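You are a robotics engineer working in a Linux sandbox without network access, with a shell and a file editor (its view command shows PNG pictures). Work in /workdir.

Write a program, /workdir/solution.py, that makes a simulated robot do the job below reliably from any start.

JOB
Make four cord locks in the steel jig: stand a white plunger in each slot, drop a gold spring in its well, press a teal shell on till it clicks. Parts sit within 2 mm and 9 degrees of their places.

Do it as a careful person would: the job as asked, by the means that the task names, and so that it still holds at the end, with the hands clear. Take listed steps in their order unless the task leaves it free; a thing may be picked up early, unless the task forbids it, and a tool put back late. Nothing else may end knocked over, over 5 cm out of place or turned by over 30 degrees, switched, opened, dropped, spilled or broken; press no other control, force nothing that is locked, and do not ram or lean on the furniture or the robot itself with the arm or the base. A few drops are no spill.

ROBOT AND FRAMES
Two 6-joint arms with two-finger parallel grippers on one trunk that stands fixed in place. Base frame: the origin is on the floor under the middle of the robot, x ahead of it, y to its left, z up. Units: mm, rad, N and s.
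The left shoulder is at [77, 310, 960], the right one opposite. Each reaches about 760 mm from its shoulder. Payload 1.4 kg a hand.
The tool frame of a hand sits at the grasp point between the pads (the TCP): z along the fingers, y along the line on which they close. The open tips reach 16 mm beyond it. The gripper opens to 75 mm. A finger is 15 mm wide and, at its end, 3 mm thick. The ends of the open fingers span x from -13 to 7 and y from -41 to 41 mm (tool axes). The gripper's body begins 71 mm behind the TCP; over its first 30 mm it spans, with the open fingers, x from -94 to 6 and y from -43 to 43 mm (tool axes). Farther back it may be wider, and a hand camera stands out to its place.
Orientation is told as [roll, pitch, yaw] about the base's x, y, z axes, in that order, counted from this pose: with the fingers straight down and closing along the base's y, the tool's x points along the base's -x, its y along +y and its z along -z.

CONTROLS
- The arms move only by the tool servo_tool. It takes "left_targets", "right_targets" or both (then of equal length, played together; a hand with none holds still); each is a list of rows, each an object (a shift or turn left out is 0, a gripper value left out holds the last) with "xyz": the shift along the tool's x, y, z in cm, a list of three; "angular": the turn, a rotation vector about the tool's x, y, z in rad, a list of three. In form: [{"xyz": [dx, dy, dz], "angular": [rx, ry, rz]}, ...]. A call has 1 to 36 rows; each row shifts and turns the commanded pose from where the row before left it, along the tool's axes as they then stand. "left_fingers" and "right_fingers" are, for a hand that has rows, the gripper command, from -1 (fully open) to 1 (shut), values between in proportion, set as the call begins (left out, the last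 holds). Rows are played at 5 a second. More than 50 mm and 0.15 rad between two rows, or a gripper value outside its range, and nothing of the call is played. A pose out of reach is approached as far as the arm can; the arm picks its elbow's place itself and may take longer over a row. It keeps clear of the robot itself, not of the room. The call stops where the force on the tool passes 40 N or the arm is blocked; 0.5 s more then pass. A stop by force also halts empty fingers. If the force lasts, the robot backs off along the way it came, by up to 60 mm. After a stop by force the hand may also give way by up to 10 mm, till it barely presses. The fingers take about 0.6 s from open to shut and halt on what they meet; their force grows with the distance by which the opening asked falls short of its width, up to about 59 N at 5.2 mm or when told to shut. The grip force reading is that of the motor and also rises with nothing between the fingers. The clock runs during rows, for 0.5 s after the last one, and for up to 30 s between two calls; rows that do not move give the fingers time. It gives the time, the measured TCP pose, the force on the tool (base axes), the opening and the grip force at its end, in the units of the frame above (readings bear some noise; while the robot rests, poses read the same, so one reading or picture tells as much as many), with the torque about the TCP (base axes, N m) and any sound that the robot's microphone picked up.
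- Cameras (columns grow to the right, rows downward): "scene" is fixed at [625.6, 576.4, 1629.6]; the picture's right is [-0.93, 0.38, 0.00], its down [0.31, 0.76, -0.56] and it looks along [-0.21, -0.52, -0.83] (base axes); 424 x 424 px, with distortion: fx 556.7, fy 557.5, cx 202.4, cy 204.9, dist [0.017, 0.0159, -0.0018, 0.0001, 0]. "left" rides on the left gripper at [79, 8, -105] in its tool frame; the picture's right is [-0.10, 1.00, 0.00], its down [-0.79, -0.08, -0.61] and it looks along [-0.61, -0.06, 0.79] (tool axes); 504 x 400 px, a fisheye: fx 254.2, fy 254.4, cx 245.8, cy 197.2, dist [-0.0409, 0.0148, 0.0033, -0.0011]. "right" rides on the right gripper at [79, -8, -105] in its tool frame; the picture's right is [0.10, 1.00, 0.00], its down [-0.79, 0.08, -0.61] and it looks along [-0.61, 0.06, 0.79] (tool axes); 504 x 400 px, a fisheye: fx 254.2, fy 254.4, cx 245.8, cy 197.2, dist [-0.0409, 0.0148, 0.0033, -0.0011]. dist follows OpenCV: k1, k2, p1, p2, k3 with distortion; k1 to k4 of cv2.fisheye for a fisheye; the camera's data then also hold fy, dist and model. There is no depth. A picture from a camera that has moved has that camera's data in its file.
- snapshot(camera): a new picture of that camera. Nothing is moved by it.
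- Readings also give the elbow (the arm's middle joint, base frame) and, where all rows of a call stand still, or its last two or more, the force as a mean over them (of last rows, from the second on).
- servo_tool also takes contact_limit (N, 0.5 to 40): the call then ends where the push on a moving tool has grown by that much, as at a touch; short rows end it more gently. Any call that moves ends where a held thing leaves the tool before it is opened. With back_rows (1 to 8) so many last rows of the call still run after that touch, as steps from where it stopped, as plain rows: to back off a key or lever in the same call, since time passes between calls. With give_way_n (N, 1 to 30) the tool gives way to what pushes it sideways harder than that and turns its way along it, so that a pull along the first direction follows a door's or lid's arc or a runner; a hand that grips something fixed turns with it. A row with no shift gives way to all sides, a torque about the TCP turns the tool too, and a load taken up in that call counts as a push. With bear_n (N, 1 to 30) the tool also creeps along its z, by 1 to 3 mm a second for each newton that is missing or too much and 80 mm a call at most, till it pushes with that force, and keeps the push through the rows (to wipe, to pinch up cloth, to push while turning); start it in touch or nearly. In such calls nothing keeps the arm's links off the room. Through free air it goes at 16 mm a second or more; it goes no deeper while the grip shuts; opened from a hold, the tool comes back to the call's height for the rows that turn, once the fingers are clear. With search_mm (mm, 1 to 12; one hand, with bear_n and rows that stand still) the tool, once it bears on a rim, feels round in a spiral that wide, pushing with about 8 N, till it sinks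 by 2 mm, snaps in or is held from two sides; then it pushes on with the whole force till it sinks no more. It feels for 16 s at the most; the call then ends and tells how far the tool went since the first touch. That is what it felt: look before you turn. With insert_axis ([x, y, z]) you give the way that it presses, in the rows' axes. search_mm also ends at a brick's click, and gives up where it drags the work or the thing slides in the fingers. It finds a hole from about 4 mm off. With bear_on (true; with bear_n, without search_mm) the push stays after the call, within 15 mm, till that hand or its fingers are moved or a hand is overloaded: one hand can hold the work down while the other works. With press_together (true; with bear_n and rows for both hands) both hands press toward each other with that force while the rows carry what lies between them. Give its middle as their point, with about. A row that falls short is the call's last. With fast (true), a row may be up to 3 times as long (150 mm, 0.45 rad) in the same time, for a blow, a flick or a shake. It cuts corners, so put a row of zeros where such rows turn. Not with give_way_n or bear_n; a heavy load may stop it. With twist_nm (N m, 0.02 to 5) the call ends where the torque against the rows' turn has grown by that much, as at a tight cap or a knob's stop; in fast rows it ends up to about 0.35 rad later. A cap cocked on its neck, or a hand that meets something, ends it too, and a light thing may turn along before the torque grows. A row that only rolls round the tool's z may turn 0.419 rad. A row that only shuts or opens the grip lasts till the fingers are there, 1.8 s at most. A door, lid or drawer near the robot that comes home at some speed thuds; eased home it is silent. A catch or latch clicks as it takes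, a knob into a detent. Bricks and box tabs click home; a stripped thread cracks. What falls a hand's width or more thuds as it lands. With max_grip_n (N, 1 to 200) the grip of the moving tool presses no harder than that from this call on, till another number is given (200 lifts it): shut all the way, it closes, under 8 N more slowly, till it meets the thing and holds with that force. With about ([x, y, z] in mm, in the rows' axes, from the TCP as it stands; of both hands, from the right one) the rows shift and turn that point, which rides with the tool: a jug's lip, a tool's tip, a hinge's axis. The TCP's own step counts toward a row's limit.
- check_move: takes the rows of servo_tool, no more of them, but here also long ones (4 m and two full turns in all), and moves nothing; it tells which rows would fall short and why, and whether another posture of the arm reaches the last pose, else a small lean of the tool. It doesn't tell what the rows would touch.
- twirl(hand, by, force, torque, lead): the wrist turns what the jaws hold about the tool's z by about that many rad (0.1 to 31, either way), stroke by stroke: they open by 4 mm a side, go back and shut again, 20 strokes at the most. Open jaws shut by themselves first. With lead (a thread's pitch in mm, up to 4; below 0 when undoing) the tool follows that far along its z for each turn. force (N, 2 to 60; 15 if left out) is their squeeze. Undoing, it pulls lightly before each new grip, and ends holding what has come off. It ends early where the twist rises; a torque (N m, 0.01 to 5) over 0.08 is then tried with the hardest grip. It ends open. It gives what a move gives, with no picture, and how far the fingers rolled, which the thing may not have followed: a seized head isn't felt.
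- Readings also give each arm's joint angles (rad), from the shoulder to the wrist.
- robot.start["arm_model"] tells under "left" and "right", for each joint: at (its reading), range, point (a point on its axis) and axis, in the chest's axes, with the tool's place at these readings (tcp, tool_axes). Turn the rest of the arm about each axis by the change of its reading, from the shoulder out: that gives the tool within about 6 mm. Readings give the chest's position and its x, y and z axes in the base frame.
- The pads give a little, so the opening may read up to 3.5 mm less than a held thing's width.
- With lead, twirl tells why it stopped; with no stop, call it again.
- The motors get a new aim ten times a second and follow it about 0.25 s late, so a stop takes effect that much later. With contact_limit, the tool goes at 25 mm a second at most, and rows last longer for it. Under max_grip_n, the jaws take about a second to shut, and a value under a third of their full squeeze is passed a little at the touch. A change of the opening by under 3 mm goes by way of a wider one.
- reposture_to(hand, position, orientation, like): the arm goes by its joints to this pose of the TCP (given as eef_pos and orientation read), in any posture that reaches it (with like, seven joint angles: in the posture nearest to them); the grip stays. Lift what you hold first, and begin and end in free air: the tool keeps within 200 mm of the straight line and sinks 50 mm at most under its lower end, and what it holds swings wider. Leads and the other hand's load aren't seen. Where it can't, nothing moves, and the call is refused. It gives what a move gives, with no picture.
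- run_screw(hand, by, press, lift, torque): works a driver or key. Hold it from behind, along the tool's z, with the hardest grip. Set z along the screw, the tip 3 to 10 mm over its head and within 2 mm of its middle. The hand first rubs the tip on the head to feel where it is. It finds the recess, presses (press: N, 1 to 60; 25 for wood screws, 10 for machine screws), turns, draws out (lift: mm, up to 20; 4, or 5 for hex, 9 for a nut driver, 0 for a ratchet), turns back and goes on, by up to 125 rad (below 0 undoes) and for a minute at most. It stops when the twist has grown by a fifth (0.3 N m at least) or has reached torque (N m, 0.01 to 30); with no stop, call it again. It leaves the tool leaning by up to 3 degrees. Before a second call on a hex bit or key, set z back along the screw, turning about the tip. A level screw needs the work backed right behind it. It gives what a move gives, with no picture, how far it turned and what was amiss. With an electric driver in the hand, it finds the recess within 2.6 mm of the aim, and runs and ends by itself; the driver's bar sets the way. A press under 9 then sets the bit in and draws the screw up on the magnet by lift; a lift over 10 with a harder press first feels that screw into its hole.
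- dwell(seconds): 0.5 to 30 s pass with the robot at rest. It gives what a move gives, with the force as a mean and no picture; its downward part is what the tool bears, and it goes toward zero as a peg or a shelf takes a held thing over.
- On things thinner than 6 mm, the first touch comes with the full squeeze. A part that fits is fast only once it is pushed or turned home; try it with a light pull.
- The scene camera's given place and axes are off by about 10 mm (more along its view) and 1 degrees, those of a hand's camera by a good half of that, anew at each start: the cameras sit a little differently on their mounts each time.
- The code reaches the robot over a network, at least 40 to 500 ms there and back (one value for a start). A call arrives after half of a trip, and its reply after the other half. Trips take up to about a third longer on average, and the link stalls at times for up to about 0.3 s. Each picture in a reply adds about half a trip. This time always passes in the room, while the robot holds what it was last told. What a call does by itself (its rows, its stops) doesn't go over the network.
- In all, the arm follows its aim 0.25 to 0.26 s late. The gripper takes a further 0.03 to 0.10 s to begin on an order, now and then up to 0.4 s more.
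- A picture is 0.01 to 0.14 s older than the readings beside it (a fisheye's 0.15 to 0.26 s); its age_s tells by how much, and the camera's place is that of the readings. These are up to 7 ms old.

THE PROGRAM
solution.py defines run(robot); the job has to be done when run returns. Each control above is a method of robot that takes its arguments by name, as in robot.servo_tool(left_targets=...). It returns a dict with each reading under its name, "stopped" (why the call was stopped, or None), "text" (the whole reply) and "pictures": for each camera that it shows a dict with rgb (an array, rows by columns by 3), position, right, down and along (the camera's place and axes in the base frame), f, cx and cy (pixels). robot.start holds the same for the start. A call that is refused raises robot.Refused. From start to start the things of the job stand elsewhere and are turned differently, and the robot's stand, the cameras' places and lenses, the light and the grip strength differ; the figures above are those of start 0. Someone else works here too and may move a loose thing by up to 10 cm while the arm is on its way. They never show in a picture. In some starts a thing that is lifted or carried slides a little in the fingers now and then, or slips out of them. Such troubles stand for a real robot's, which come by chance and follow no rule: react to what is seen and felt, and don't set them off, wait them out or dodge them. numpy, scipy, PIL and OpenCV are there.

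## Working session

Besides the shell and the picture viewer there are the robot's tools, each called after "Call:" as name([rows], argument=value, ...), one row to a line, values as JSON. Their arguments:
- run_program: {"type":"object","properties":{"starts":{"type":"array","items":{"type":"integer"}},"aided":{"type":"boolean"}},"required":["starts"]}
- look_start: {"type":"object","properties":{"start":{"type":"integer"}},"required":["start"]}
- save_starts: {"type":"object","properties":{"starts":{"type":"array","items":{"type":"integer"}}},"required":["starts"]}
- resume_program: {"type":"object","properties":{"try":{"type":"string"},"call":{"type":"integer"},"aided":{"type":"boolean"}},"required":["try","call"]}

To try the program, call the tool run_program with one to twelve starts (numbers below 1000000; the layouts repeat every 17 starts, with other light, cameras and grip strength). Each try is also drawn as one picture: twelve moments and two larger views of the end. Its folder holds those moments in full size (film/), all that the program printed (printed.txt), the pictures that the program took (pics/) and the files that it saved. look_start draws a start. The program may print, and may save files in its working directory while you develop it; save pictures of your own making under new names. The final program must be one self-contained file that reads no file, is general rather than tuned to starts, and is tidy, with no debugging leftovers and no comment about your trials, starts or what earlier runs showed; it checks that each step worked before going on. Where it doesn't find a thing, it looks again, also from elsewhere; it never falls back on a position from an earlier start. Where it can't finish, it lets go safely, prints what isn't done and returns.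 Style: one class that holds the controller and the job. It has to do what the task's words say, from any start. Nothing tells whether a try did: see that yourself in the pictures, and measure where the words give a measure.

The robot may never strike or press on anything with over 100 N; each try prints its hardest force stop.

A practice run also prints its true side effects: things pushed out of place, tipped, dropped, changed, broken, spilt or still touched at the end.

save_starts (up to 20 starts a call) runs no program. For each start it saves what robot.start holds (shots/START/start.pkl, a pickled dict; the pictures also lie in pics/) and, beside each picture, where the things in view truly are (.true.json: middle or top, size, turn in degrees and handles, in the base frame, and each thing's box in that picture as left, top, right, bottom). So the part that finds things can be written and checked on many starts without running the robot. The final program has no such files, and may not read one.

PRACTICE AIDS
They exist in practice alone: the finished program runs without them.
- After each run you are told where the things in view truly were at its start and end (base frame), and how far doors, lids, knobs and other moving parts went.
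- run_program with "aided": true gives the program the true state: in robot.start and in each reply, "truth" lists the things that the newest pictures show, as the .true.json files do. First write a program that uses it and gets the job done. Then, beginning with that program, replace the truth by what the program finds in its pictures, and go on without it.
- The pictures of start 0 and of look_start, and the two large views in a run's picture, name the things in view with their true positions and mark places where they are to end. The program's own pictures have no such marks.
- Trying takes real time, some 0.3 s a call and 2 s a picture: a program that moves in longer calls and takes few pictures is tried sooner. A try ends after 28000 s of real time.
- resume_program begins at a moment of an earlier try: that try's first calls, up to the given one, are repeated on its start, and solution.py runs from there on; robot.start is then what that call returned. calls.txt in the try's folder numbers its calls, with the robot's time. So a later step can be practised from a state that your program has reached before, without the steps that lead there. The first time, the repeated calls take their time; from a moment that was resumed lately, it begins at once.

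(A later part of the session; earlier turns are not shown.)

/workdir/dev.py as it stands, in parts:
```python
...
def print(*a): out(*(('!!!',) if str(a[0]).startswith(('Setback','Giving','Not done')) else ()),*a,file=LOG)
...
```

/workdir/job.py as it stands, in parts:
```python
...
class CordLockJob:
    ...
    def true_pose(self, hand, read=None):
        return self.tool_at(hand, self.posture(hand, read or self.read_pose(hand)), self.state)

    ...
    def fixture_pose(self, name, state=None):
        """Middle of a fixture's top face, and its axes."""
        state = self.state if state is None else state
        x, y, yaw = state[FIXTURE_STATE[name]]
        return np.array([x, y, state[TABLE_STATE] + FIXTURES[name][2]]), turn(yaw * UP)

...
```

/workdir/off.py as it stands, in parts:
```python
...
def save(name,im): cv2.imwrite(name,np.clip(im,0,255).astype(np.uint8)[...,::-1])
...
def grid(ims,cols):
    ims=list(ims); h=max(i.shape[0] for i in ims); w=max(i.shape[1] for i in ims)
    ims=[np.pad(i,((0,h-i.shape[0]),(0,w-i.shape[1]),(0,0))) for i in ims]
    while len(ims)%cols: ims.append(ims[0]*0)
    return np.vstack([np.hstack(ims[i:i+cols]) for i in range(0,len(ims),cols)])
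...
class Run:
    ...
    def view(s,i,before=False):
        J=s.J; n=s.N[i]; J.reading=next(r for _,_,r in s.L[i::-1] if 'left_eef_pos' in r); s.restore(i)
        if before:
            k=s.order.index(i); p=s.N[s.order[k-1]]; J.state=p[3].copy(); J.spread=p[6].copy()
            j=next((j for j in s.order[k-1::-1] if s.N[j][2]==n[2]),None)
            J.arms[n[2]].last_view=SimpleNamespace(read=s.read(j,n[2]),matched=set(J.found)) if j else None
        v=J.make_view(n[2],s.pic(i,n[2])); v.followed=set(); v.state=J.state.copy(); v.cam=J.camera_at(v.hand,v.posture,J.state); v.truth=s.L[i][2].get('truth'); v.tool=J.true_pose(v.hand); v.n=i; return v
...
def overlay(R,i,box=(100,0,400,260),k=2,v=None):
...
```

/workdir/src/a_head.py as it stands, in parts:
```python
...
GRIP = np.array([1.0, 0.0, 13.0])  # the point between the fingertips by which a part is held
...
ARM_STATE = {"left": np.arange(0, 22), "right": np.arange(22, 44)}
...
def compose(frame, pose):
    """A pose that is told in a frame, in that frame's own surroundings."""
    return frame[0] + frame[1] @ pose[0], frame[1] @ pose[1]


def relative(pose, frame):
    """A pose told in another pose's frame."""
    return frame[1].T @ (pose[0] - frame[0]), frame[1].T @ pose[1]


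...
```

```bash
cd /workdir; grep 'look' runs/021_start74/dev.txt | grep 'she' | cut -c1-150 | head -60; cat o3.py off.py
```

```text
  look 0 r None spr!:0.27/1.2,0.66/1.7,0.66/1.7,0.66/1.7,0.34/1.2 she:0.95/0.3 0.7s 
  look 16 r None spr:0.97/1.6 jig:0.94/0.9 she!:0.55/1.3,0.55/1.1 plu:0.94/0.9 0.1s 
  look 87 r jig jig:0.98/2.1 she!:0.52/1.3,0.52/1.3 0.1s foot [ 9.21 -3.33 81.44] ERR plunger [ 2.39 -0.77 -2.46] true [577.0, -81.0, 854.0] -177.0 1
  look 89 r jig jig:0.98/1.7 she!:0.70/1.7,0.70/1.7 0.1s foot [24.04  1.1  24.26] ERR plunger [ 1.81 -0.31 -2.64] true [592.0, -76.0, 797.0] -177.0 0
  look 93 r jig jig:0.97/1.2 she!:0.79/1.7,0.79/1.7 0.1s foot [21.65 -0.83  3.78] ERR plunger [ 1.64 -0.36 -2.12] true [590.0, -78.0, 776.0] -177.0 1
  look 104 r jig jig:0.95/1.0 she!:0.56/1.3,0.56/1.3 0.1s foot [24.64 -0.09 -7.2 ] ERR plunger [ 1.5  -0.44 -2.1 ] true [593.0, -77.0, 765.0] -177.0 0
  look 129 l jig jig:0.92/1.2 she!:0.58/1.1,0.58/1.1 0.1s foot [-31.29   8.14  83.45] ERR plunger [-0.65  0.91 -0.45] true [539.0, -74.0, 854.0] 3.0 1
  look 131 l jig jig:0.99/1.8 she!:0.58/1.5,0.58/1.5 0.1s foot [-23.47   0.19  19.92] ERR plunger [ 0.69  0.48 -0.98] true [546.0, -81.0, 791.0] 3.0 1
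  look 136 l jig jig:0.98/1.9 she!:0.55/1.2,0.55/1.2 0.1s foot [-21.49   0.95   4.87] ERR plunger [ 0.49  0.36 -1.03] true [548.0, -80.0, 776.0] 4.0 0
  look 146 l jig jig:0.96/2.9 she!:0.62/1.4,0.62/1.4 0.1s foot [-21.33  -0.21  -6.38] ERR plunger [ 1.71  0.16 -1.28] true [547.0, -81.0, 765.0] 4.0 1
  look 171 r jig jig:0.98/2.0 she!:0.61/2.0,0.61/2.0 0.1s foot [68.92  0.48 23.22] ERR plunger [ 0.69 -0.76 -1.68] true [638.0, -73.0, 795.0] -176.0 1
  look 177 r jig jig:0.97/0.5 she!:0.30/1.7,0.30/1.7 0.1s foot [68.92  0.06  4.2 ] ERR plunger [-0.24 -0.12 -0.7 ] true [639.0, -74.0, 775.0] -176.0 0
  look 186 r jig jig:0.96/1.6 she!:0.30/1.7,0.30/1.7 0.1s foot [69.08 -0.13 -6.91] ERR plunger [-0.09 -0.31 -1.81] true [639.0, -74.0, 765.0] -176.0 1
  look 212 l jig jig:0.97/1.5 she!:0.60/1.2,0.60/1.2 plu:0.95/0.6 0.1s foot [-77.54   9.9   83.47] ERR plunger [0.02 0.45 1.57] true [492.0, -75.0, 85
  look 214 l jig jig:0.97/1.3 she!:0.57/1.6,0.57/1.6 0.1s foot [-70.4    1.12  19.25] ERR plunger [0.78 0.15 0.35] true [499.0, -83.0, 789.0] 3.0 0
  look 219 l jig jig:0.94/1.0 she!:0.57/1.6,0.57/1.6 0.1s foot [-69.52  -0.2    4.16] ERR plunger [ 0.71 -0.1   0.26] true [500.0, -84.0, 774.0] 3.0 0
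  look 228 l jig jig:0.98/2.0 she!:0.55/1.9,0.55/1.9 0.1s foot [-67.43  -0.18  -5.6 ] ERR plunger [ 1.72 -0.03 -0.5 ] true [501.0, -84.0, 765.0] 4.0 1
  look 235 r spring spr:0.96/1.4 plu:0.98/1.4 jig:0.97/0.7 she!:0.63/1.4,0.63/1.4 0.2s 
  look 237 r spring spr:0.96/1.2 plu:0.98/1.6 jig:0.92/1.6 she!:0.43/1.4,0.43/1.4 0.2s 
  look 249 r spring spr:0.96/1.7 plu:0.98/1.5 jig:0.93/1.0 she!:0.79/1.2,0.79/1.2 0.1s foot [54.4  -0.09  5.74] ERR spring [ 0.34 -0.04 -0.26] true [4
  look 255 r jig jig:0.97/1.3 she!:0.66/1.9,0.66/1.9 0.1s foot [68.46  0.78 37.64] ERR spring [ 1.2  -0.53 -1.76] true [637.0, -73.0, 808.0] 49.0 0
  look 259 r jig jig:0.97/0.7 she!:0.55/1.6,0.55/1.6 0.1s foot [68.98  0.12 18.2 ] ERR spring [ 0.79 -0.13 -1.2 ] true [638.0, -74.0, 788.0] 48.0 0
  look 265 r jig jig:0.97/0.9 she!:0.23/1.7,0.23/1.7 0.1s foot [68.74 -0.3   9.26] ERR spring [ 0.59  0.45 -1.14] true [638.0, -75.0, 779.0] 48.0 0
  look 268 r jig jig:0.97/2.2 she!:0.62/1.7,0.62/1.7 0.1s [('spring', [639.0, -74.0, 771.0], 45.0, 0), ('lunger', [639.0, -74.0, 765.0], -176.0, 0)]
  look 272 r spring spr:0.98/0.8 jig:0.97/1.0 plu:0.97/0.8 she!:0.58/1.3,0.58/1.3 0.2s 
  look 274 r spring spr:0.98/1.0 jig:0.98/0.7 plu:0.93/0.5 she!:0.52/1.0,0.52/1.0 0.2s 
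  look 279 r spring spr:0.97/2.0 plu:0.95/0.5 jig:0.98/0.7 she:0.83/0.9 0.1s 
  look 284 r spring spr:0.98/1.4 jig:0.98/1.0 plu:0.96/0.5 she:0.89/0.5 0.1s 
  look 286 r spring spr:0.98/1.5 jig:0.98/1.0 plu:0.96/0.5 she!:0.62/0.6,0.62/0.6 0.2s foot [-53.91  -0.15   6.06] ERR spring [0.19 0.31 0.06] true [3
  look 290 r jig jig:0.94/1.3 she!:0.45/2.1,0.45/2.1 0.1s foot [13.96 -3.   84.01] ERR spring [ 2.07 -0.19 -2.39] true [582.0, -81.0, 855.0] -101.0 0
  look 292 r jig jig:0.96/1.2 she!:0.40/1.7,0.40/1.7 0.1s foot [22.23 -0.71 36.12] ERR spring [ 1.2  -0.21 -2.28] true [591.0, -78.0, 807.0] -101.0 0
  look 297 r jig jig:0.94/0.8 she!:0.68/1.5,0.68/1.5 0.1s foot [22.23 -0.01 18.46] ERR spring [ 1.23  0.48 -1.94] true [591.0, -78.0, 789.0] -101.0 0
  look 304 r jig jig:0.93/0.6 she!:0.63/1.4,0.63/1.4 0.1s foot [22.95  0.31  9.19] ERR spring [ 0.88 -0.13 -2.21] true [592.0, -77.0, 780.0] -101.0 0
  look 307 r jig jig:0.91/1.4 she!:0.79/1.5,0.79/1.5 0.1s [('lunger', [593.0, -77.0, 765.0], -177.0, 0), ('spring', [593.0, -77.0, 771.0], -87.0, 0)]
  look 330 r jig jig:0.88/2.0 spr:0.95/0.6 plu:0.95/0.5 she!:0.58/1.3,0.58/1.3 0.2s foot [-22.72   0.93  36.17] ERR spring [ 1.08 -0.7  -1.23] true [5
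  look 335 r jig jig:0.88/0.6 spr:0.95/0.6 plu:0.94/0.5 she!:0.52/1.3,0.52/1.3 0.2s foot [-22.82  -0.74  16.93] ERR spring [ 0.7   0.23 -1.47] true [5
  look 341 r jig jig:0.87/0.7 spr:0.95/0.9 plu:0.94/0.4 she!:0.51/1.2,0.51/1.2 0.2s foot [-22.35  -0.46   7.97] ERR spring [ 0.45 -0.55 -1.43] true [5
  look 344 r jig jig:0.87/2.1 spr:0.95/0.5 plu:0.96/0.4 she!:0.42/1.3,0.42/1.3 0.2s [('spring', [547.0, -81.0, 771.0], 123.0, 0), ('lunger', [547.0, -
  look 348 r spring spr:0.97/1.2 jig:0.94/0.9 plu:0.98/0.8 she!:0.57/0.8,0.57/0.8 0.2s 
  look 350 r spring spr:0.98/0.7 jig:0.95/1.3 plu:0.89/0.5 she!:0.48/0.8,0.48/0.8 0.2s 
  look 355 r spring spr:0.98/1.3 jig:0.98/1.5 plu:0.89/0.4 she!:0.49/0.6,0.49/0.6 0.2s 
  look 360 r spring spr:0.98/1.4 jig:0.98/0.9 plu!:0.77/0.5,0.77/0.5 she!:0.52/0.8,0.52/0.8 0.2s 
  look 362 r spring spr:0.98/1.2 jig:0.98/0.7 plu:0.89/0.5 she!:0.46/0.9,0.46/0.9 0.2s foot [-18.55   0.19   6.79] ERR spring [-0.73 -0.79 -0.21] true
  look 366 r jig jig:0.96/2.2 spr:0.96/0.9 she!:0.63/1.2,0.66/1.2 plu:0.96/0.6 0.2s foot [-68.59   0.82  84.85] ERR spring [-0.46 -1.04 -0.55] true [5
  look 368 r jig jig:0.90/0.7 spr:0.98/1.7 she:0.80/1.5 plu:0.86/0.4 0.1s foot [-68.43  -0.02  35.59] ERR spring [-0.76 -0.35 -0.81] true [502.0, -83.
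  look 373 r jig jig:0.89/0.6 spr:0.98/0.9 she:0.80/0.9,0.80/0.9 plu:0.96/0.5 0.2s foot [-69.21  -0.19  17.76] ERR spring [-0.02 -0.   -1.64] true [50
  look 380 r jig jig:0.87/0.7 spr:0.98/0.9 she:0.87/0.3 plu:0.95/0.5 0.1s foot [-69.38  -0.37   9.03] ERR spring [-0.28 -0.   -1.37] true [501.0, -84.
  look 383 r jig jig:0.84/1.8,0.84/1.8,0.84/1.8,0.84/1.8,0.84/1.8 spr:0.98/1.2 she!:0.79/0.6,0.79/0.7 plu:0.96/0.4 0.3s [('lunger', [501.0, -84.0, 765
  look 387 r shell she:0.68/1.7,0.55/1.6,0.55/1.6,0.55/1.6,0.55/1.6,0.55/1.4 jig:0.94/1.4 0.3s 
  look 389 r shell she:0.60/1.9,0.88/11.7,0.88/11.7,0.88/11.7,0.88/11.7,0.62/1.8 jig:0.92/1.8 0.3s 
  look 393 r shell she:0.62/1.1,0.62/1.1,0.62/1.1,0.62/1.1,0.62/1.1,0.62/1.3 jig:0.96/0.8 0.3s 
  look 398 r shell she:0.54/0.6,0.06/1.4,0.06/1.2,0.06/1.2,0.06/1.2,0.54/0.8 jig:0.96/1.0 0.3s 
  look 404 r None she!:0.58/3.2,0.99/11.0,0.99/11.0,0.99/11.0,0.99/11.0,0.58/1.8 jig:0.96/2.8 0.3s 
  look 408 r None jig:0.98/2.1 she!:0.10/1.3,0.10/1.3 0.1s 
  look 412 r None she!:0.49/1.6,0.99/10.3,0.99/10.3,0.99/10.3,0.99/10.3,0.49/1.0 jig:0.92/1.7 0.3s 
  look 416 r None she!:0.38/1.6,0.64/6.0,0.64/6.0,0.64/6.0,0.64/6.0,0.38/1.0 jig:0.95/1.3 0.3s 
  look 420 r None she!:0.52/1.8,0.99/10.6,0.99/10.6,0.99/10.6,0.99/10.6,0.52/1.7 jig:0.92/1.1 0.3s 
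  look 422 r None she!:0.53/2.1,0.97/12.6,0.97/12.6,0.97/12.6,0.97/12.6,0.53/1.6 jig:0.95/1.4 0.3s 
  look 427 r None she!:0.43/2.2,0.99/12.5,0.99/12.5,0.99/12.5,0.99/12.5,0.43/1.9 jig:0.95/1.3 0.3s 
  look 432 r None she!:0.43/2.6,0.96/12.0,0.96/12.0,0.96/12.0,0.96/12.0,0.43/2.4 jig:0.95/1.1 0.3s 
from off import *
R=Run(sys.argv[1]); save('pics/m.png',grid([overlay(R,int(i),(40,0,460,300),1.5) for i in sys.argv[2:]],2))
import pickle, json, glob, copy, sys, numpy as np, cv2, time
from types import SimpleNamespace
import job
from job import *
np.set_printoptions(suppress=True,linewidth=200,precision=2)
def save(name,im): cv2.imwrite(name,np.clip(im,0,255).astype(np.uint8)[...,::-1])
def mk(st): return CordLockJob(SimpleNamespace(start=st))
def grid(ims,cols):
    ims=list(ims); h=max(i.shape[0] for i in ims); w=max(i.shape[1] for i in ims)
    ims=[np.pad(i,((0,h-i.shape[0]),(0,w-i.shape[1]),(0,0))) for i in ims]
    while len(ims)%cols: ims.append(ims[0]*0)
    return np.vstack([np.hstack(ims[i:i+cols]) for i in range(0,len(ims),cols)])
class U(pickle.Unpickler):
    def find_class(s,m,n): return getattr(job,n) if m.startswith('<') else super().find_class(m,n)
class Run:
    def __init__(s,name):
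        s.dir=sorted(glob.glob(f'runs/{name}')+glob.glob(f'runs/{name}_*'))[0]; s.L=pickle.load(open(s.dir+'/log.pkl','rb')); s.N={}; s.order=[]
        for n in U(open(s.dir+'/notes.pkl','rb')).load():
            if n[0]=='look': s.N[n[1]]=n; s.order.append(n[1])
        s.J=mk(s.L[0][2]); s.snaps=[i for i,l in enumerate(s.L) if l[0]=='snapshot']
        s.files=sorted((f for f in glob.glob(s.dir+'/pics/*.png') if int(f.split('/')[-1].split('_')[0])),key=lambda f:int(f.split('/')[-1].split('_')[0]))
        if len(s.files)!=len(s.snaps): print('pics',len(s.files),'snaps',len(s.snaps))
    def pic(s,i,cam):
        p=dict(s.L[i][2]['pictures'][cam])
        if 'rgb' not in p: p['rgb']=cv2.imread(s.files[s.snaps.index(i)])[...,::-1]
        return p
    def restore(s,i):
        J=s.J; n=s.N[i]; J.state=n[3].copy(); J.spread=n[6].copy(); a=J.arms[n[2]]; a.mount=n[4]; a.command=n[5]
        J.stages,J.stock,a.held,J.found=copy.deepcopy(n[7][:4])
    def view(s,i,before=False):
        J=s.J; n=s.N[i]; J.reading=next(r for _,_,r in s.L[i::-1] if 'left_eef_pos' in r); s.restore(i)
        if before:
            k=s.order.index(i); p=s.N[s.order[k-1]]; J.state=p[3].copy(); J.spread=p[6].copy()
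            j=next((j for j in s.order[k-1::-1] if s.N[j][2]==n[2]),None)
            J.arms[n[2]].last_view=SimpleNamespace(read=s.read(j,n[2]),matched=set(J.found)) if j else None
        v=J.make_view(n[2],s.pic(i,n[2])); v.followed=set(); v.state=J.state.copy(); v.cam=J.camera_at(v.hand,v.posture,J.state); v.truth=s.L[i][2].get('truth'); v.tool=J.true_pose(v.hand); v.n=i; return v
    def read(s,i,hand):
        J=s.J; old=J.reading; J.reading=next(r for _,_,r in s.L[i::-1] if 'left_eef_pos' in r); p=J.read_pose(hand); J.reading=old; return p
def crop(v,box=(190,90,320,220),k=5,gamma=0.8):
    im=cv2.resize(v.image[box[1]:box[3],box[0]:box[2]],None,fx=k,fy=k,interpolation=cv2.INTER_CUBIC); im=np.ascontiguousarray(255*(np.clip(im,0,255)/255)**gamma)
    cv2.putText(im,str(getattr(v,'n','')),(3,15),0,0.5,(255,255,0))
    def draw(P,col=(255,0,0),cam=None,r=1):
        for u in (CordLockJob.project(v,cam or v.cam,np.array(P,float).reshape(-1,3))+0.5-box[:2])*k-0.5: cv2.circle(im,(int(round(u[0])),int(round(u[1]))),r,col,-1)
    return im,draw
def boxpts(L,W,H,step=1.5):
    o=outline(L+4,W+4,step)[0]*[L/(L+4),W/(W+4),1]; c=np.array([(a*L/2,b*W/2,z) for a in (-1,1) for b in (-1,1) for z in np.arange(0,H,step)])
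    return np.vstack([o,o+H*UP,c])
def overlay(R,i,box=(100,0,400,260),k=2,v=None):
    J=R.J; v=v or R.view(i); v.cam=J.camera_at(v.hand,v.posture,J.state); im,d=crop(v,box,k)
    for n in J.found:
        cam=J.camera_on(v,n,J.state); e=J.visible_edges(v,n,cam).model
        if len(e[0])<5: continue
        m,ac,st=J.find_edges(v,cam,e,3); d(e[0],cam=cam)
        for u in (m[st>2.5]+0.5-box[:2])*k-0.5: cv2.circle(im,(int(round(u[0])),int(round(u[1]))),1,(0,255,0),-1)
    a=J.arms[v.hand]
    if a.held: p=compose(J.true_pose(v.hand),a.held.pose); d(p[0]+boxpts(*PARTS[a.held.name][:3],2)@p[1].T,(0,0,255))
    return im
```

```bash
cd /workdir; cat > o4.py <<'E'
from off import *
R=Run(sys.argv[1]); save('pics/m.png',grid([overlay(R,int(i),(0,0,504,400),1.3) for i in sys.argv[2:]],2))
E
grep 'look' runs/021_start74/dev.txt | head -12 | cut -c1-200; python3 o4.py 021_start74 0 16 387 404
```

```text
  look 0 l None plu:0.92/0.4 1.7s 
  look 3 l None plu:0.89/0.5 spr:0.92/0.6 1.1s 
  look 5 l None plu:0.74/1.9,0.98/1.5,0.98/1.5,0.98/1.5,0.98/1.5 spr:0.96/1.1 jig:0.96/0.9 1.0s 
  look 7 l None spr:0.96/1.1 plu:0.98/0.8 0.4s 
  look 9 l None spr:0.95/0.7 jig:0.95/0.9 0.5s 
  look 0 r None spr!:0.27/1.2,0.66/1.7,0.66/1.7,0.66/1.7,0.34/1.2 she:0.95/0.3 0.7s 
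  look 12 r None jig:0.81/1.2,0.95/2.1,0.95/2.1 spr:0.95/1.3 0.2s 
  look 14 r None jig:0.98/1.1 spr:0.93/0.9 0.1s 
  look 16 r None spr:0.97/1.6 jig:0.94/0.9 she!:0.55/1.3,0.55/1.1 plu:0.94/0.9 0.1s 
  look 18 r None spr:0.95/1.1 plu:0.96/0.5 0.1s 
  look 21 l plunger plu:0.99/0.6 0.0s 
  look 23 l plunger plu:0.99/1.3 0.0s 
```

View /workdir/pics/m.png

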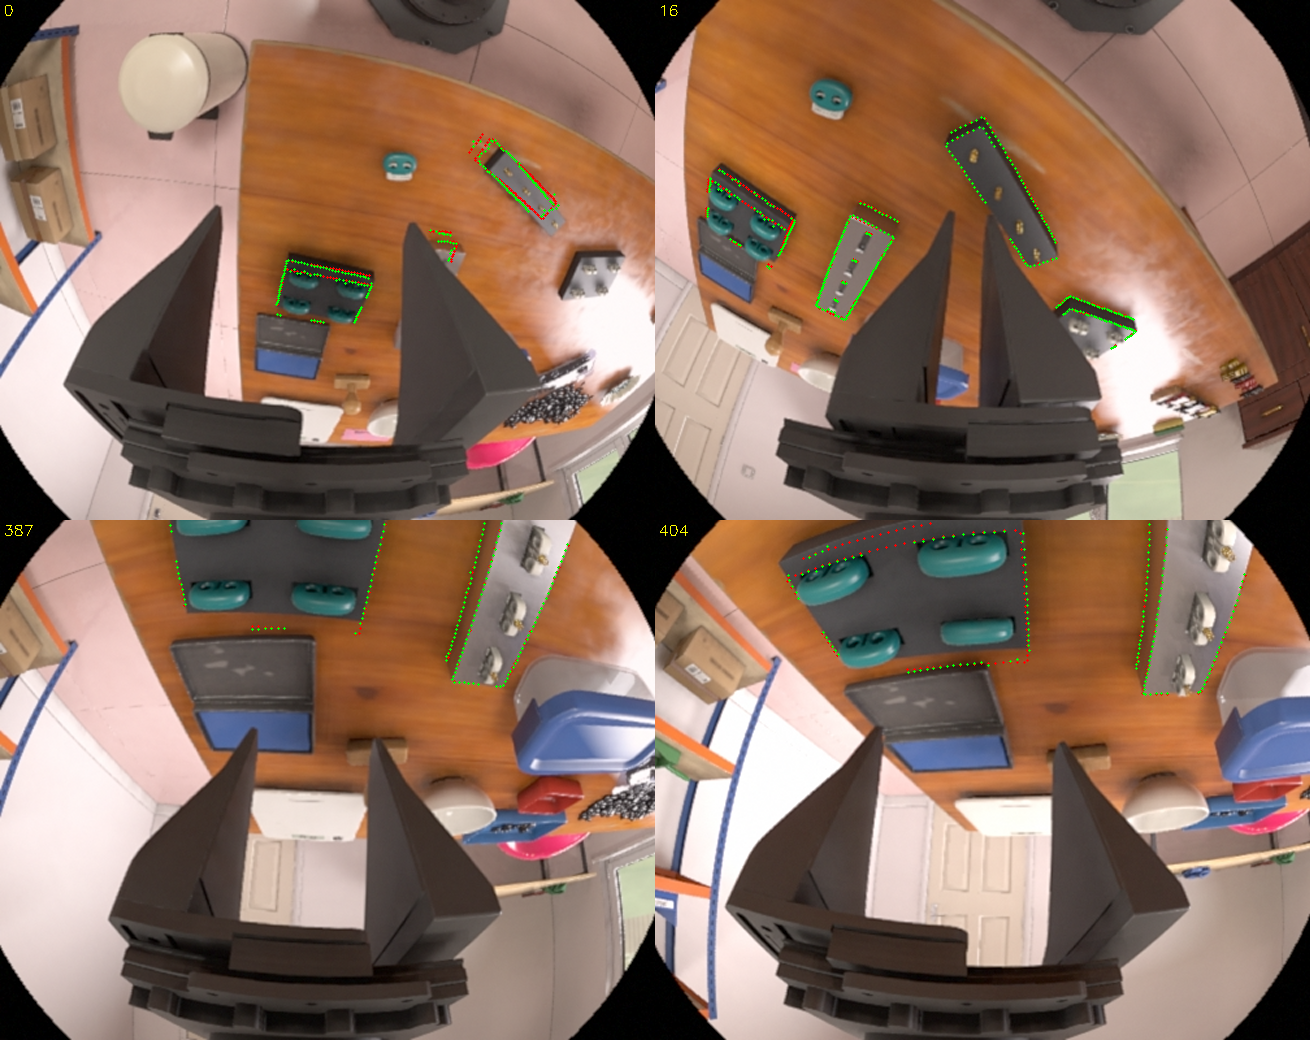

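```bash
cd /workdir; grep '^!!!\|^PLAN\|^SEEN' runs/021_start74/dev.txt | grep -v 'FOLLOW\|SETTLE' | cut -c1-175 | sed -n '61,135p'
```

```text
!!! ADOPTED [2, 2, 3, 3] {'plunger': [], 'spring': [], 'shell': [1, 0]}
PLAN shell 0 right end=True tilt=0.35 up=0.35 op=46.0 low=False cost=0.39 slot 0 1.5707963267948966 0.3s
!!! Setback: the fingers closed to 0.0 mm on a shell.
!!! INSPECT shell [ 592. -264.  765.] 100.0 [1082, 1086] score 1.74 [ 602.4 -249.9  764.6] ang [-92. -20.   5.] tilt 21 TRUE [([603.0, -250.0, 763.0], -94.0, 34)] 3s
!!! ADOPTED [2, 2, 3, 3] {'plunger': [], 'spring': [], 'shell': [1, 0]}
PLAN shell 0 right end=True tilt=0.26 up=0.26 op=46.0 low=False cost=0.87 slot 0 1.5707963267948966 0.3s
!!! Setback: the right hand does not get to a shell.
PLAN shell 0 right end=True tilt=0.35 up=0.35 op=46.0 low=False cost=0.45 slot 0 1.5707963267948966 0.3s
!!! Setback: the fingers closed to 0.0 mm on a shell.
!!! INSPECT shell [ 593. -264.  765.] 100.0 [1122, 1126] score 1.71 [ 602.3 -251.6  764.6] ang [-91. -22.   8.] tilt 23 TRUE [([603.0, -252.0, 764.0], -96.0, 37)] 2s
!!! ADOPTED [2, 2, 3, 3] {'plunger': [], 'spring': [], 'shell': [1, 0]}
PLAN shell 0 right end=True tilt=0.26 up=0.26 op=46.0 low=False cost=0.79 slot 0 1.5707963267948966 0.2s
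!!! Setback: a shell does not go in at slot 1.
!!! INSPECT shell [490. -28. 741.] 100.0 [1500, 1504] score 1.97 [489.8 -18.7 744.8] ang [ -47.   82. -163.] tilt 98 TRUE [([490.0, -18.0, 746.0], -29.0, 90)] 2s
PLAN shell None right end=True tilt=0.35 up=1.92 op=46.0 low=False cost=0.95 slot None (array([476.82, -49.5 , 760.08]), np.float64(1.25)) 1.9s
!!! INSPECT shell [477. -51. 747.] 100.0 [1542, 1546, 1550, 1554] score 1.88 [482.8 -30.8 745.4] ang [147.  97.  17.] tilt 97 TRUE [([483.0, -30.0, 746.0], -18.0, 90)] 4s
PLAN shell None left end=True tilt=-0.58 up=0.99 op=46.0 low=True cost=2.62 slot None (array([452.15,  77.77, 765.52]), np.float64(-0.78)) 2.4s
!!! INSPECT shell [462.  68. 741.] 100.0 [1595, 1599, 1603, 1607] score 1.18 [464.4  79.3 752.6] ang [-132.    7.   13.] tilt 15 TRUE [([463.0, 79.0, 752.0], -134.0, 0)] 4s
PLAN shell None right end=False tilt=0.61 up=0.61 op=22.0 low=False cost=0.70 slot 1 0.0 0.9s
SEEN shell 1653 1.14 [0.12] [545.5 -80.7 773.3] ang [ 3. -3.  0.] tilt 3 TRUE [([547.0, -81.0, 775.0], -176.0, 0), ([548.0, -80.0, 773.0], -176.0, 0)]
PLAN shell 1 right end=False tilt=0.17 up=0.17 op=22.0 low=False cost=0.03 slot 0 0.0 0.1s
!!! Setback: the fingers closed to 0.0 mm on a shell.
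!!! INSPECT shell [ 545. -258.  765.] 100.0 [1676, 1680, 1684, 1688] score 1.23 [ 547.6 -236.2  746.2] ang [  85.    5. -180.] tilt 175 TRUE [] 5s
!!! Setback: no way is found to bring a shell to the jig.
!!! INSPECT shell [ 542. -250.  749.] 100.0 [1692, 1696, 1700, 1704] score 1.34 [ 602.5 -247.4  746.3] ang [ -94.   -6. -180.] tilt 174 TRUE [] 4s
!!! INSPECT shell [ 596. -262.  749.] 20.0 [1708, 1712] score 0.67 [ 598.3 -249.6  753. ] ang [-109.   -4. -146.] tilt 146 TRUE [] 1s
!!! INSPECT shell [ 692. -250.  749.] 100.0 [1716, 1720] score 1.06 [ 603.7 -187.4  755.7] ang [ -80.   -1. -128.] tilt 128 TRUE [([602.0, -190.0, 763.0], -95.0, 30)] 2s
!!! INSPECT shell [ 598. -202.  758.] 20.0 [1724, 1728] score 1.05 [ 601.9 -189.6  761.4] ang [ 85. -16.  -6.] tilt 17 TRUE [([602.0, -190.0, 763.0], -95.0, 30)] 2s
!!! ADOPTED [2, 3, 3, 3] {'plunger': [], 'spring': [], 'shell': [2]}
PLAN shell 2 right end=True tilt=0.44 up=0.44 op=46.0 low=False cost=0.48 slot 0 1.5707963267948966 0.1s
!!! Setback: a shell does not go in at slot 1.
!!! INSPECT shell [371.  90. 754.] 100.0 [2129, 2133, 2137, 2141] score 1.46 [365.7  92.8 746.2] ang [ 25.  95. -58.] tilt 93 TRUE [([365.0, 92.0, 746.0], -30.0, 90)] 4s
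PLAN shell None left end=True tilt=-0.58 up=0.99 op=39.0 low=True cost=12.25 slot None (array([441.75,   7.75, 760.88]), np.float64(-0.75)) 3.0s
!!! INSPECT shell [456.  -4. 743.] 100.0 [2185, 2189, 2193, 2197] score 1.00 [459.3   7.  751.7] ang [45. -6.  6.] tilt 8 TRUE [([458.0, 7.0, 752.0], 48.0, 0)] 4s
PLAN shell None right end=False tilt=0.35 up=0.35 op=22.0 low=False cost=0.25 slot 0 0.0 0.9s
!!! Setback: a shell does not go in at slot 1.
!!! INSPECT shell [ 451. -190.  755.] 100.0 [2395, 2399, 2403, 2407] score 1.13 [ 458.3 -181.6  750.9] ang [-168.   -2.  168.] tilt 168 TRUE [([456.0, -180.0, 752.0], 15.0, 0)
PLAN shell None right end=False tilt=0.76 up=-2.38 op=22.0 low=False cost=0.70 slot None (array([ 437.28, -166.49,  773.52]), np.float64(1.77)) 1.3s
!!! INSPECT shell [ 438. -169.  775.] 100.0 [2438, 2442, 2446, 2450] score 1.28 [ 439.6 -139.6  752. ] ang [-85.   6. 175.] tilt 172 TRUE [([439.0, -139.0, 752.0], -82.0, 180)
PLAN shell None left end=False tilt=0.84 up=-2.30 op=15.0 low=False cost=2.32 slot None (array([347.7 ,  36.32, 773.5 ]), np.float64(-1.74)) 2.1s
!!! INSPECT shell [348.  39. 764.] 100.0 [2490, 2494, 2498, 2502] score 1.15 [355.4  78.7 753.2] ang [  76.   -4. -171.] tilt 170 TRUE [([355.0, 78.0, 752.0], -98.0, 180)] 4s
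PLAN shell None left end=False tilt=-0.58 up=2.56 op=22.0 low=False cost=1.42 slot None (array([407.67, -44.38, 768.22]), np.float64(-1.42)) 2.5s
!!! INSPECT shell [410. -51. 756.] 100.0 [2544, 2548, 2552, 2556] score 0.97 [416.8 -53.1 757.9] ang [101.  -4. -94.] tilt 94 TRUE [([415.0, -53.0, 757.0], 99.0, 90)] 4s
PLAN shell None right end=False tilt=-0.58 up=0.99 op=22.0 low=False cost=11.80 slot None (array([441.52,  50.64, 760.96]), np.float64(-0.52)) 2.2s
!!! INSPECT shell [459.  40. 754.] 100.0 [2591, 2595, 2599, 2603] score 1.14 [460.8  51.3 754.2] ang [149.   5.  -1.] tilt 6 TRUE [([460.0, 51.0, 752.0], -31.0, 0)] 4s
PLAN shell None right end=False tilt=0.44 up=0.44 op=22.0 low=False cost=0.23 slot 0 0.0 0.8s
!!! Setback: a shell does not go in at slot 1.
!!! INSPECT shell [ 439. -190.  754.] 100.0 [2859, 2863, 2867, 2871] score 1.12 [ 446.8 -183.1  751.4] ang [-3. -4.  9.] tilt 10 TRUE [([444.0, -181.0, 752.0], 2.0, 0)] 6s
PLAN shell None right end=False tilt=0.26 up=0.26 op=22.0 low=False cost=0.30 slot 0 0.0 0.8s
!!! Setback: a shell does not go in at slot 1.
!!! INSPECT shell [370.  90. 752.] 100.0 [3132, 3136, 3140, 3144] score 1.23 [370.7  97.2 752.9] ang [57. -6. -3.] tilt 6 TRUE [([370.0, 97.0, 752.0], 57.0, 0)] 5s
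PLAN shell None right end=False tilt=0.44 up=0.44 op=22.0 low=False cost=0.53 slot 0 0.0 1.2s
!!! Setback: a shell does not go in at slot 1.
!!! Not done: slot 1 lacks its shell.
```

```bash
cd /workdir; awk '$1>=930 && $1<=1027 || $1=="look" && $2>=930 && $2<=1027' runs/021_start74/dev.txt | cut -c1-190 | awk '!($1>=975 && $1<=1008) && !($1=="look" && $2>=975 && $2<=1008)'; python3 o3.py 021_start74 1013 1015 1020 1025
```

```text
    930 r t 1675.5 [597.8, -252.2, 875.6] F [-3.0, -0.3, -0.4] op 46.1 0.0  
  look 931 r shell she:0.51/1.9,0.98/7.3,0.98/7.3,0.98/7.3,0.98/7.3,0.51/1.3 jig:0.89/1.6 0.3s 
    932 r t 1678.8 [602.6, -252.6, 808.6] F [-3.0, -0.2, 0.9] op 46.1 0.0  
  look 933 r shell she:0.54/1.1,0.97/12.7,0.97/12.7,0.97/12.7,0.97/12.7,0.54/0.6 jig:0.94/1.2 0.3s 
    934 r t 1681.5 [606.1, -254.9, 798.1] F [-4.0, 0.0, 0.7] op 46.1 0.0  
    935 r t 1682.8 [605.6, -254.3, 795.3] F [3.1, 0.3, 0.4] op 46.1 0.0  
    936 r t 1684.0 [606.4, -254.4, 794.0] F [-0.9, 0.4, 0.3] op 46.1 0.1  
    937 r t 1685.2 [606.0, -254.9, 791.1] F [-2.7, 0.2, 0.5] op 46.1 0.0  
  look 938 r shell she!:0.46/1.0,0.04/4.3,0.04/4.2,0.04/4.3,0.04/4.2,0.46/1.0 jig:0.95/0.8 0.3s 
    939 r t 1688.2 [606.1, -255.0, 791.1] F [-3.4, 1.5, 0.7] op 46.1 0.1  
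  look 940 r shell she!:0.43/0.8,0.83/16.5,0.83/16.5,0.83/16.5,0.83/16.5,0.43/0.9 jig:0.95/0.6 0.3s 
    941 r t 1691.1 [605.0, -254.8, 788.8] F [-1.4, 0.1, -1.0] op 54.9 0.0  
    942 r t 1693.3 [605.9, -254.5, 811.0] F [-0.6, -1.0, -0.7] op 54.9 0.0  
    943 r t 1695.1 [604.9, -254.2, 833.5] F [-0.1, 0.0, -1.6] op 54.9 0.1  
    944 r t 1696.8 [597.1, -253.2, 871.8] F [4.6, 0.1, 0.4] op 54.9 0.1  
    945 r t 1698.4 [598.6, -253.6, 874.8] F [-3.7, -1.2, -0.6] op 46.1 0.0  
  look 946 r shell she:0.54/1.7,0.54/1.7,0.54/1.7,0.54/1.7,0.54/1.7,0.54/1.7 jig:0.94/0.7 0.3s 
    947 r t 1701.6 [603.1, -252.3, 808.8] F [0.6, -1.0, 1.4] op 46.1 0.0  
  look 948 r shell she:0.52/1.9,0.97/14.0,0.97/14.0,0.97/14.0,0.97/14.0,0.52/1.4 jig:0.94/1.4 0.3s 
    949 r t 1704.2 [605.0, -252.0, 797.6] F [-2.9, -0.2, 0.9] op 46.1 0.1  
    950 r t 1705.4 [605.6, -251.5, 795.6] F [-0.8, -0.7, 1.1] op 46.1 0.0  
    951 r t 1706.6 [605.6, -251.6, 793.8] F [0.2, -0.1, 1.0] op 46.1 0.1  
    952 r t 1707.8 [605.5, -252.8, 791.0] F [-0.1, 0.1, -0.4] op 46.1 0.0  
  look 953 r shell she!:0.45/1.1,0.04/4.5,0.04/4.5,0.04/4.5,0.04/4.5,0.45/0.9 jig:0.95/0.9 0.3s 
    954 r t 1710.9 [605.3, -252.8, 790.7] F [-0.2, -1.2, 1.4] op 46.1 0.0  
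  look 955 r shell she!:0.40/0.9,0.37/15.8,0.37/15.8,0.37/15.8,0.43/15.9,0.40/0.9 jig:0.95/0.5 0.3s 
    956 r t 1713.6 [605.5, -252.6, 790.2] F [-2.5, 0.2, 0.5] op 55.0 0.1  
    957 r t 1715.8 [605.7, -252.3, 808.9] F [4.5, 0.0, -1.5] op 55.0 0.0  
    958 r t 1717.7 [605.5, -252.1, 832.9] F [-0.9, -0.4, -1.9] op 55.0 0.0  
    959 r t 1719.4 [597.6, -251.9, 870.6] F [-0.3, -0.1, -1.1] op 55.0 0.0  
    960 r t 1724.2 [562.4, -196.5, 874.3] F [-1.5, -0.1, -0.6] op 22.0 0.1  
  look 961 r shell she!:0.38/0.5,0.98/11.3,0.98/11.3,0.98/11.3,0.98/11.3,0.38/0.3 jig:0.97/0.7 spr:0.95/0.6 0.3s 
    962 r t 1727.3 [562.5, -196.4, 874.5] F [0.2, 0.4, -0.5] op 22.0 0.0  
  look 963 r shell she!:0.38/0.3,0.30/0.5,0.24/0.5,0.24/0.5,0.30/0.5,0.38/0.4 jig:0.89/0.7 spr:0.96/0.5 0.3s 
    964 r t 1732.5 [471.0, -186.3, 902.7] F [3.1, 1.1, -0.1] op 22.0 0.0  
  look 965 r None jig:0.95/0.5 spr:0.96/0.8 she:0.98/0.7 0.5s 
    966 r t 1737.6 [549.8, -194.2, 877.1] F [1.6, -0.1, 1.0] op 22.0 0.1  
  look 967 r shell she:0.98/2.3 jig:0.91/0.7 spr:0.94/1.2 0.1s 
    968 r t 1740.7 [549.8, -196.4, 810.5] F [-1.5, 0.4, 0.7] op 22.0 0.1  
  look 969 r shell she:0.93/1.9 jig:0.93/1.2 spr:0.97/0.8 0.1s 
    970 r t 1743.1 [553.6, -196.7, 799.0] F [1.1, 0.3, 0.7] op 22.0 0.1  
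    971 r t 1744.3 [553.3, -197.0, 796.3] F [0.6, 0.4, 1.1] op 22.0 0.0  
    972 r t 1745.5 [553.9, -196.8, 794.5] F [-1.1, 0.0, 1.1] op 22.0 0.0  
    973 r t 1746.8 [552.6, -197.2, 791.6] F [-0.4, 0.4, 1.4] op 22.0 0.1  
  look 974 r shell she:0.93/1.5 jig:0.89/1.0 spr:0.97/0.6 0.1s 
    1009 r t 1798.3 [587.7, -78.4, 837.7] F [0.0, -0.4, -1.6] op 19.0 0.1  
    1010 r t 1799.9 [586.5, -77.7, 873.2] F [-0.4, 0.4, -1.7] op 19.0 0.0  
    1011 r t 1802.7 [593.0, -251.8, 875.3] F [2.5, 0.8, 0.0] op 46.0 0.1  
  look 1012 r shell she:0.99/1.7 jig:0.89/0.7 0.1s 
    1013 r t 1805.7 [592.1, -252.6, 811.7] F [-0.8, 0.0, 1.5] op 46.0 0.0  
  look 1014 r shell she:0.99/1.8 jig:0.94/0.8 0.1s 
    1015 r t 1808.2 [594.1, -253.4, 797.3] F [-0.8, 0.3, 1.5] op 46.0 0.0  
    1016 r t 1809.3 [593.9, -253.4, 794.3] F [0.2, -0.3, 0.9] op 46.0 0.0  
    1017 r t 1810.6 [593.7, -253.5, 792.1] F [-0.5, 0.1, 1.3] op 46.0 0.1  
  look 1018 r shell she:0.97/1.2 jig:0.94/1.0 0.1s 
    1019 r t 1812.6 [594.0, -252.8, 789.8] F [-1.1, 0.7, 1.3] op 46.0 0.0  
    1020 r t 1813.8 [594.7, -252.6, 786.8] F [0.8, 0.2, 1.5] op 46.0 0.0  
    1021 r t 1815.2 [593.2, -253.2, 785.6] F [-0.7, 0.3, 0.1] op 37.9 0.1  
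    1022 r t 1817.3 [594.2, -255.8, 792.3] F [-3.1, -0.5, 9.5] op 0.0 41.0  
  look 1023 r shell she:0.99/1.8 jig:0.94/1.0 0.1s 
    1024 r t 1820.0 [593.5, -257.8, 792.3] F [-0.3, -1.5, 11.4] op 9.8 0.0  
    1025 r t 1822.2 [593.7, -255.4, 804.6] F [0.5, 0.0, -1.4] op 10.1 0.2  
    1026 r t 1823.7 [593.3, -254.3, 829.7] F [-2.0, -0.9, -1.6] op 10.1 0.1  
    1027 r t 1825.5 [591.7, -253.4, 871.0] F [3.4, 0.7, -0.6] op 10.1 0.1  Traceback (most recent call last):
  File "/workdir/o3.py", line 2, in <module>
    R=Run(sys.argv[1]); save('pics/m.png',grid([overlay(R,int(i),(40,0,460,300),1.5) for i in sys.argv[2:]],2))
                                                ~~~~~~~^^^^^^^^^^^^^^^^^^^^^^^^^^^^^
  File "/workdir/off.py", line 49, in overlay
    J=R.J; v=v or R.view(i); v.cam=J.camera_at(v.hand,v.posture,J.state); im,d=crop(v,box,k)
                  ~~~~~~^^^
  File "/workdir/off.py", line 31, in view
    J=s.J; n=s.N[i]; J.reading=next(r for _,_,r in s.L[i::-1] if 'left_eef_pos' in r); s.restore(i)
             ~~~^^^
KeyError: 1013
```

View /workdir/pics/m.png

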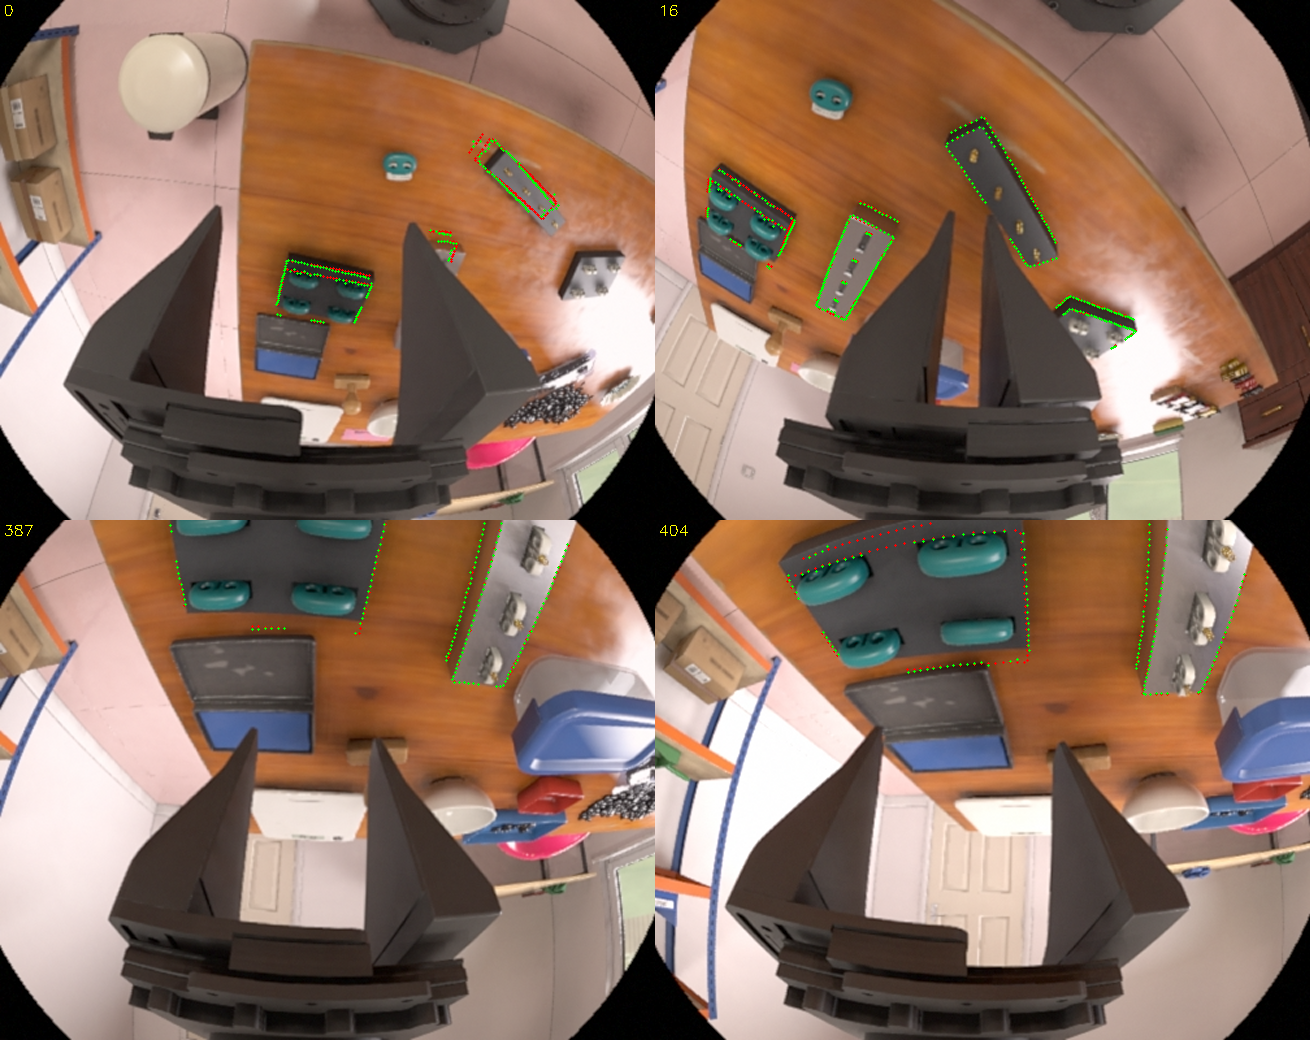

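```bash
cd /workdir; grep 'look 9[789]\|look 100' runs/021_start74/dev.txt | cut -c1-200; python3 - <<'E'
from off import *
R=Run('021_start74'); ims=[]
for i in (1018,1023,1048,1050):
    if i not in R.N: print('no',i); continue
    v=R.view(i); J=R.J; im=overlay(R,i,(150,60,350,230),3.2,v)
    ims.append(im); print(i, relative(J.true_pose('right'),J.fixture_pose('shell'))[0], relative(compose(J.true_pose('right'),(GRIP,np.eye(3))),J.fixture_pose('shell'))[0], J.state[-1], J.state[ARM_STATE['right']][16:19])
save('pics/m.png',grid(ims,2))
E
grep 'look 104\|look 105' runs/021_start74/dev.txt | cut -c1-100
```

```text
  look 974 r shell she:0.93/1.5 jig:0.89/1.0 spr:0.97/0.6 0.1s 
  look 979 r shell she:0.91/0.5 jig:0.87/0.8 spr:0.97/0.6 0.1s 
  look 981 r shell she:0.94/1.0 jig:0.93/0.7 spr:0.97/0.7 0.1s foot [29.77 24.07  5.56] ERR shell [-0.29  0.35  0.56] true [555.0, -186.0, 775.0] -96.0 2
  look 985 r jig jig:0.94/1.8 she:0.98/1.4 0.1s foot [20.09 -1.16 81.15] ERR shell [-0.82  0.38  0.75] true [591.0, -79.0, 853.0] -176.0 2
  look 987 r jig jig:0.94/1.3 she:0.97/1.7 0.1s foot [20.13  1.03 41.38] ERR shell [ 0.06  0.51 -0.02] true [590.0, -77.0, 814.0] -176.0 1
  look 992 r jig jig:0.94/3.6 she:0.84/1.4 0.1s foot [22.92  2.   22.34] ERR shell [-0.25  0.61 -0.06] true [593.0, -76.0, 795.0] -176.0 1
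  look 1008 r jig jig:0.93/1.5 she!:0.78/1.8,0.78/1.8 0.1s [('lunger', [593.0, -77.0, 765.0], -176.0, 0), ('spring', [593.0, -77.0, 771.0], -86.0, 0), (' shell', [593.0, -77.0, 773.0], -176.0, 0)]
1018 [-30.1  -20.4   28.86] [-30.1  -23.95  16.32] 742.0332038039667 [0.25 1.   0.73]
1023 [-34.45 -21.43  31.04] [-34.69 -24.99  18.5 ] 742.0250685742456 [ 0.41 -1.19  2.44]
no 1048
1050 [-29.57 -24.12  28.17] [-29.57 -27.83  15.67] 742.1273893872524 [0.44 1.01 1.71]
  look 104 r jig jig:0.95/1.0 she!:0.56/1.3,0.56/1.3 0.1s foot [24.64 -0.09 -7.2 ] ERR plunger [ 1.5
  look 1043 r shell she:0.97/4.1 jig:0.94/0.6 0.1s 
  look 1050 r shell she:0.99/1.7 jig:0.95/0.6 0.1s 
  look 1056 r None she:0.97/1.3 jig:0.91/0.4 0.1s 
```

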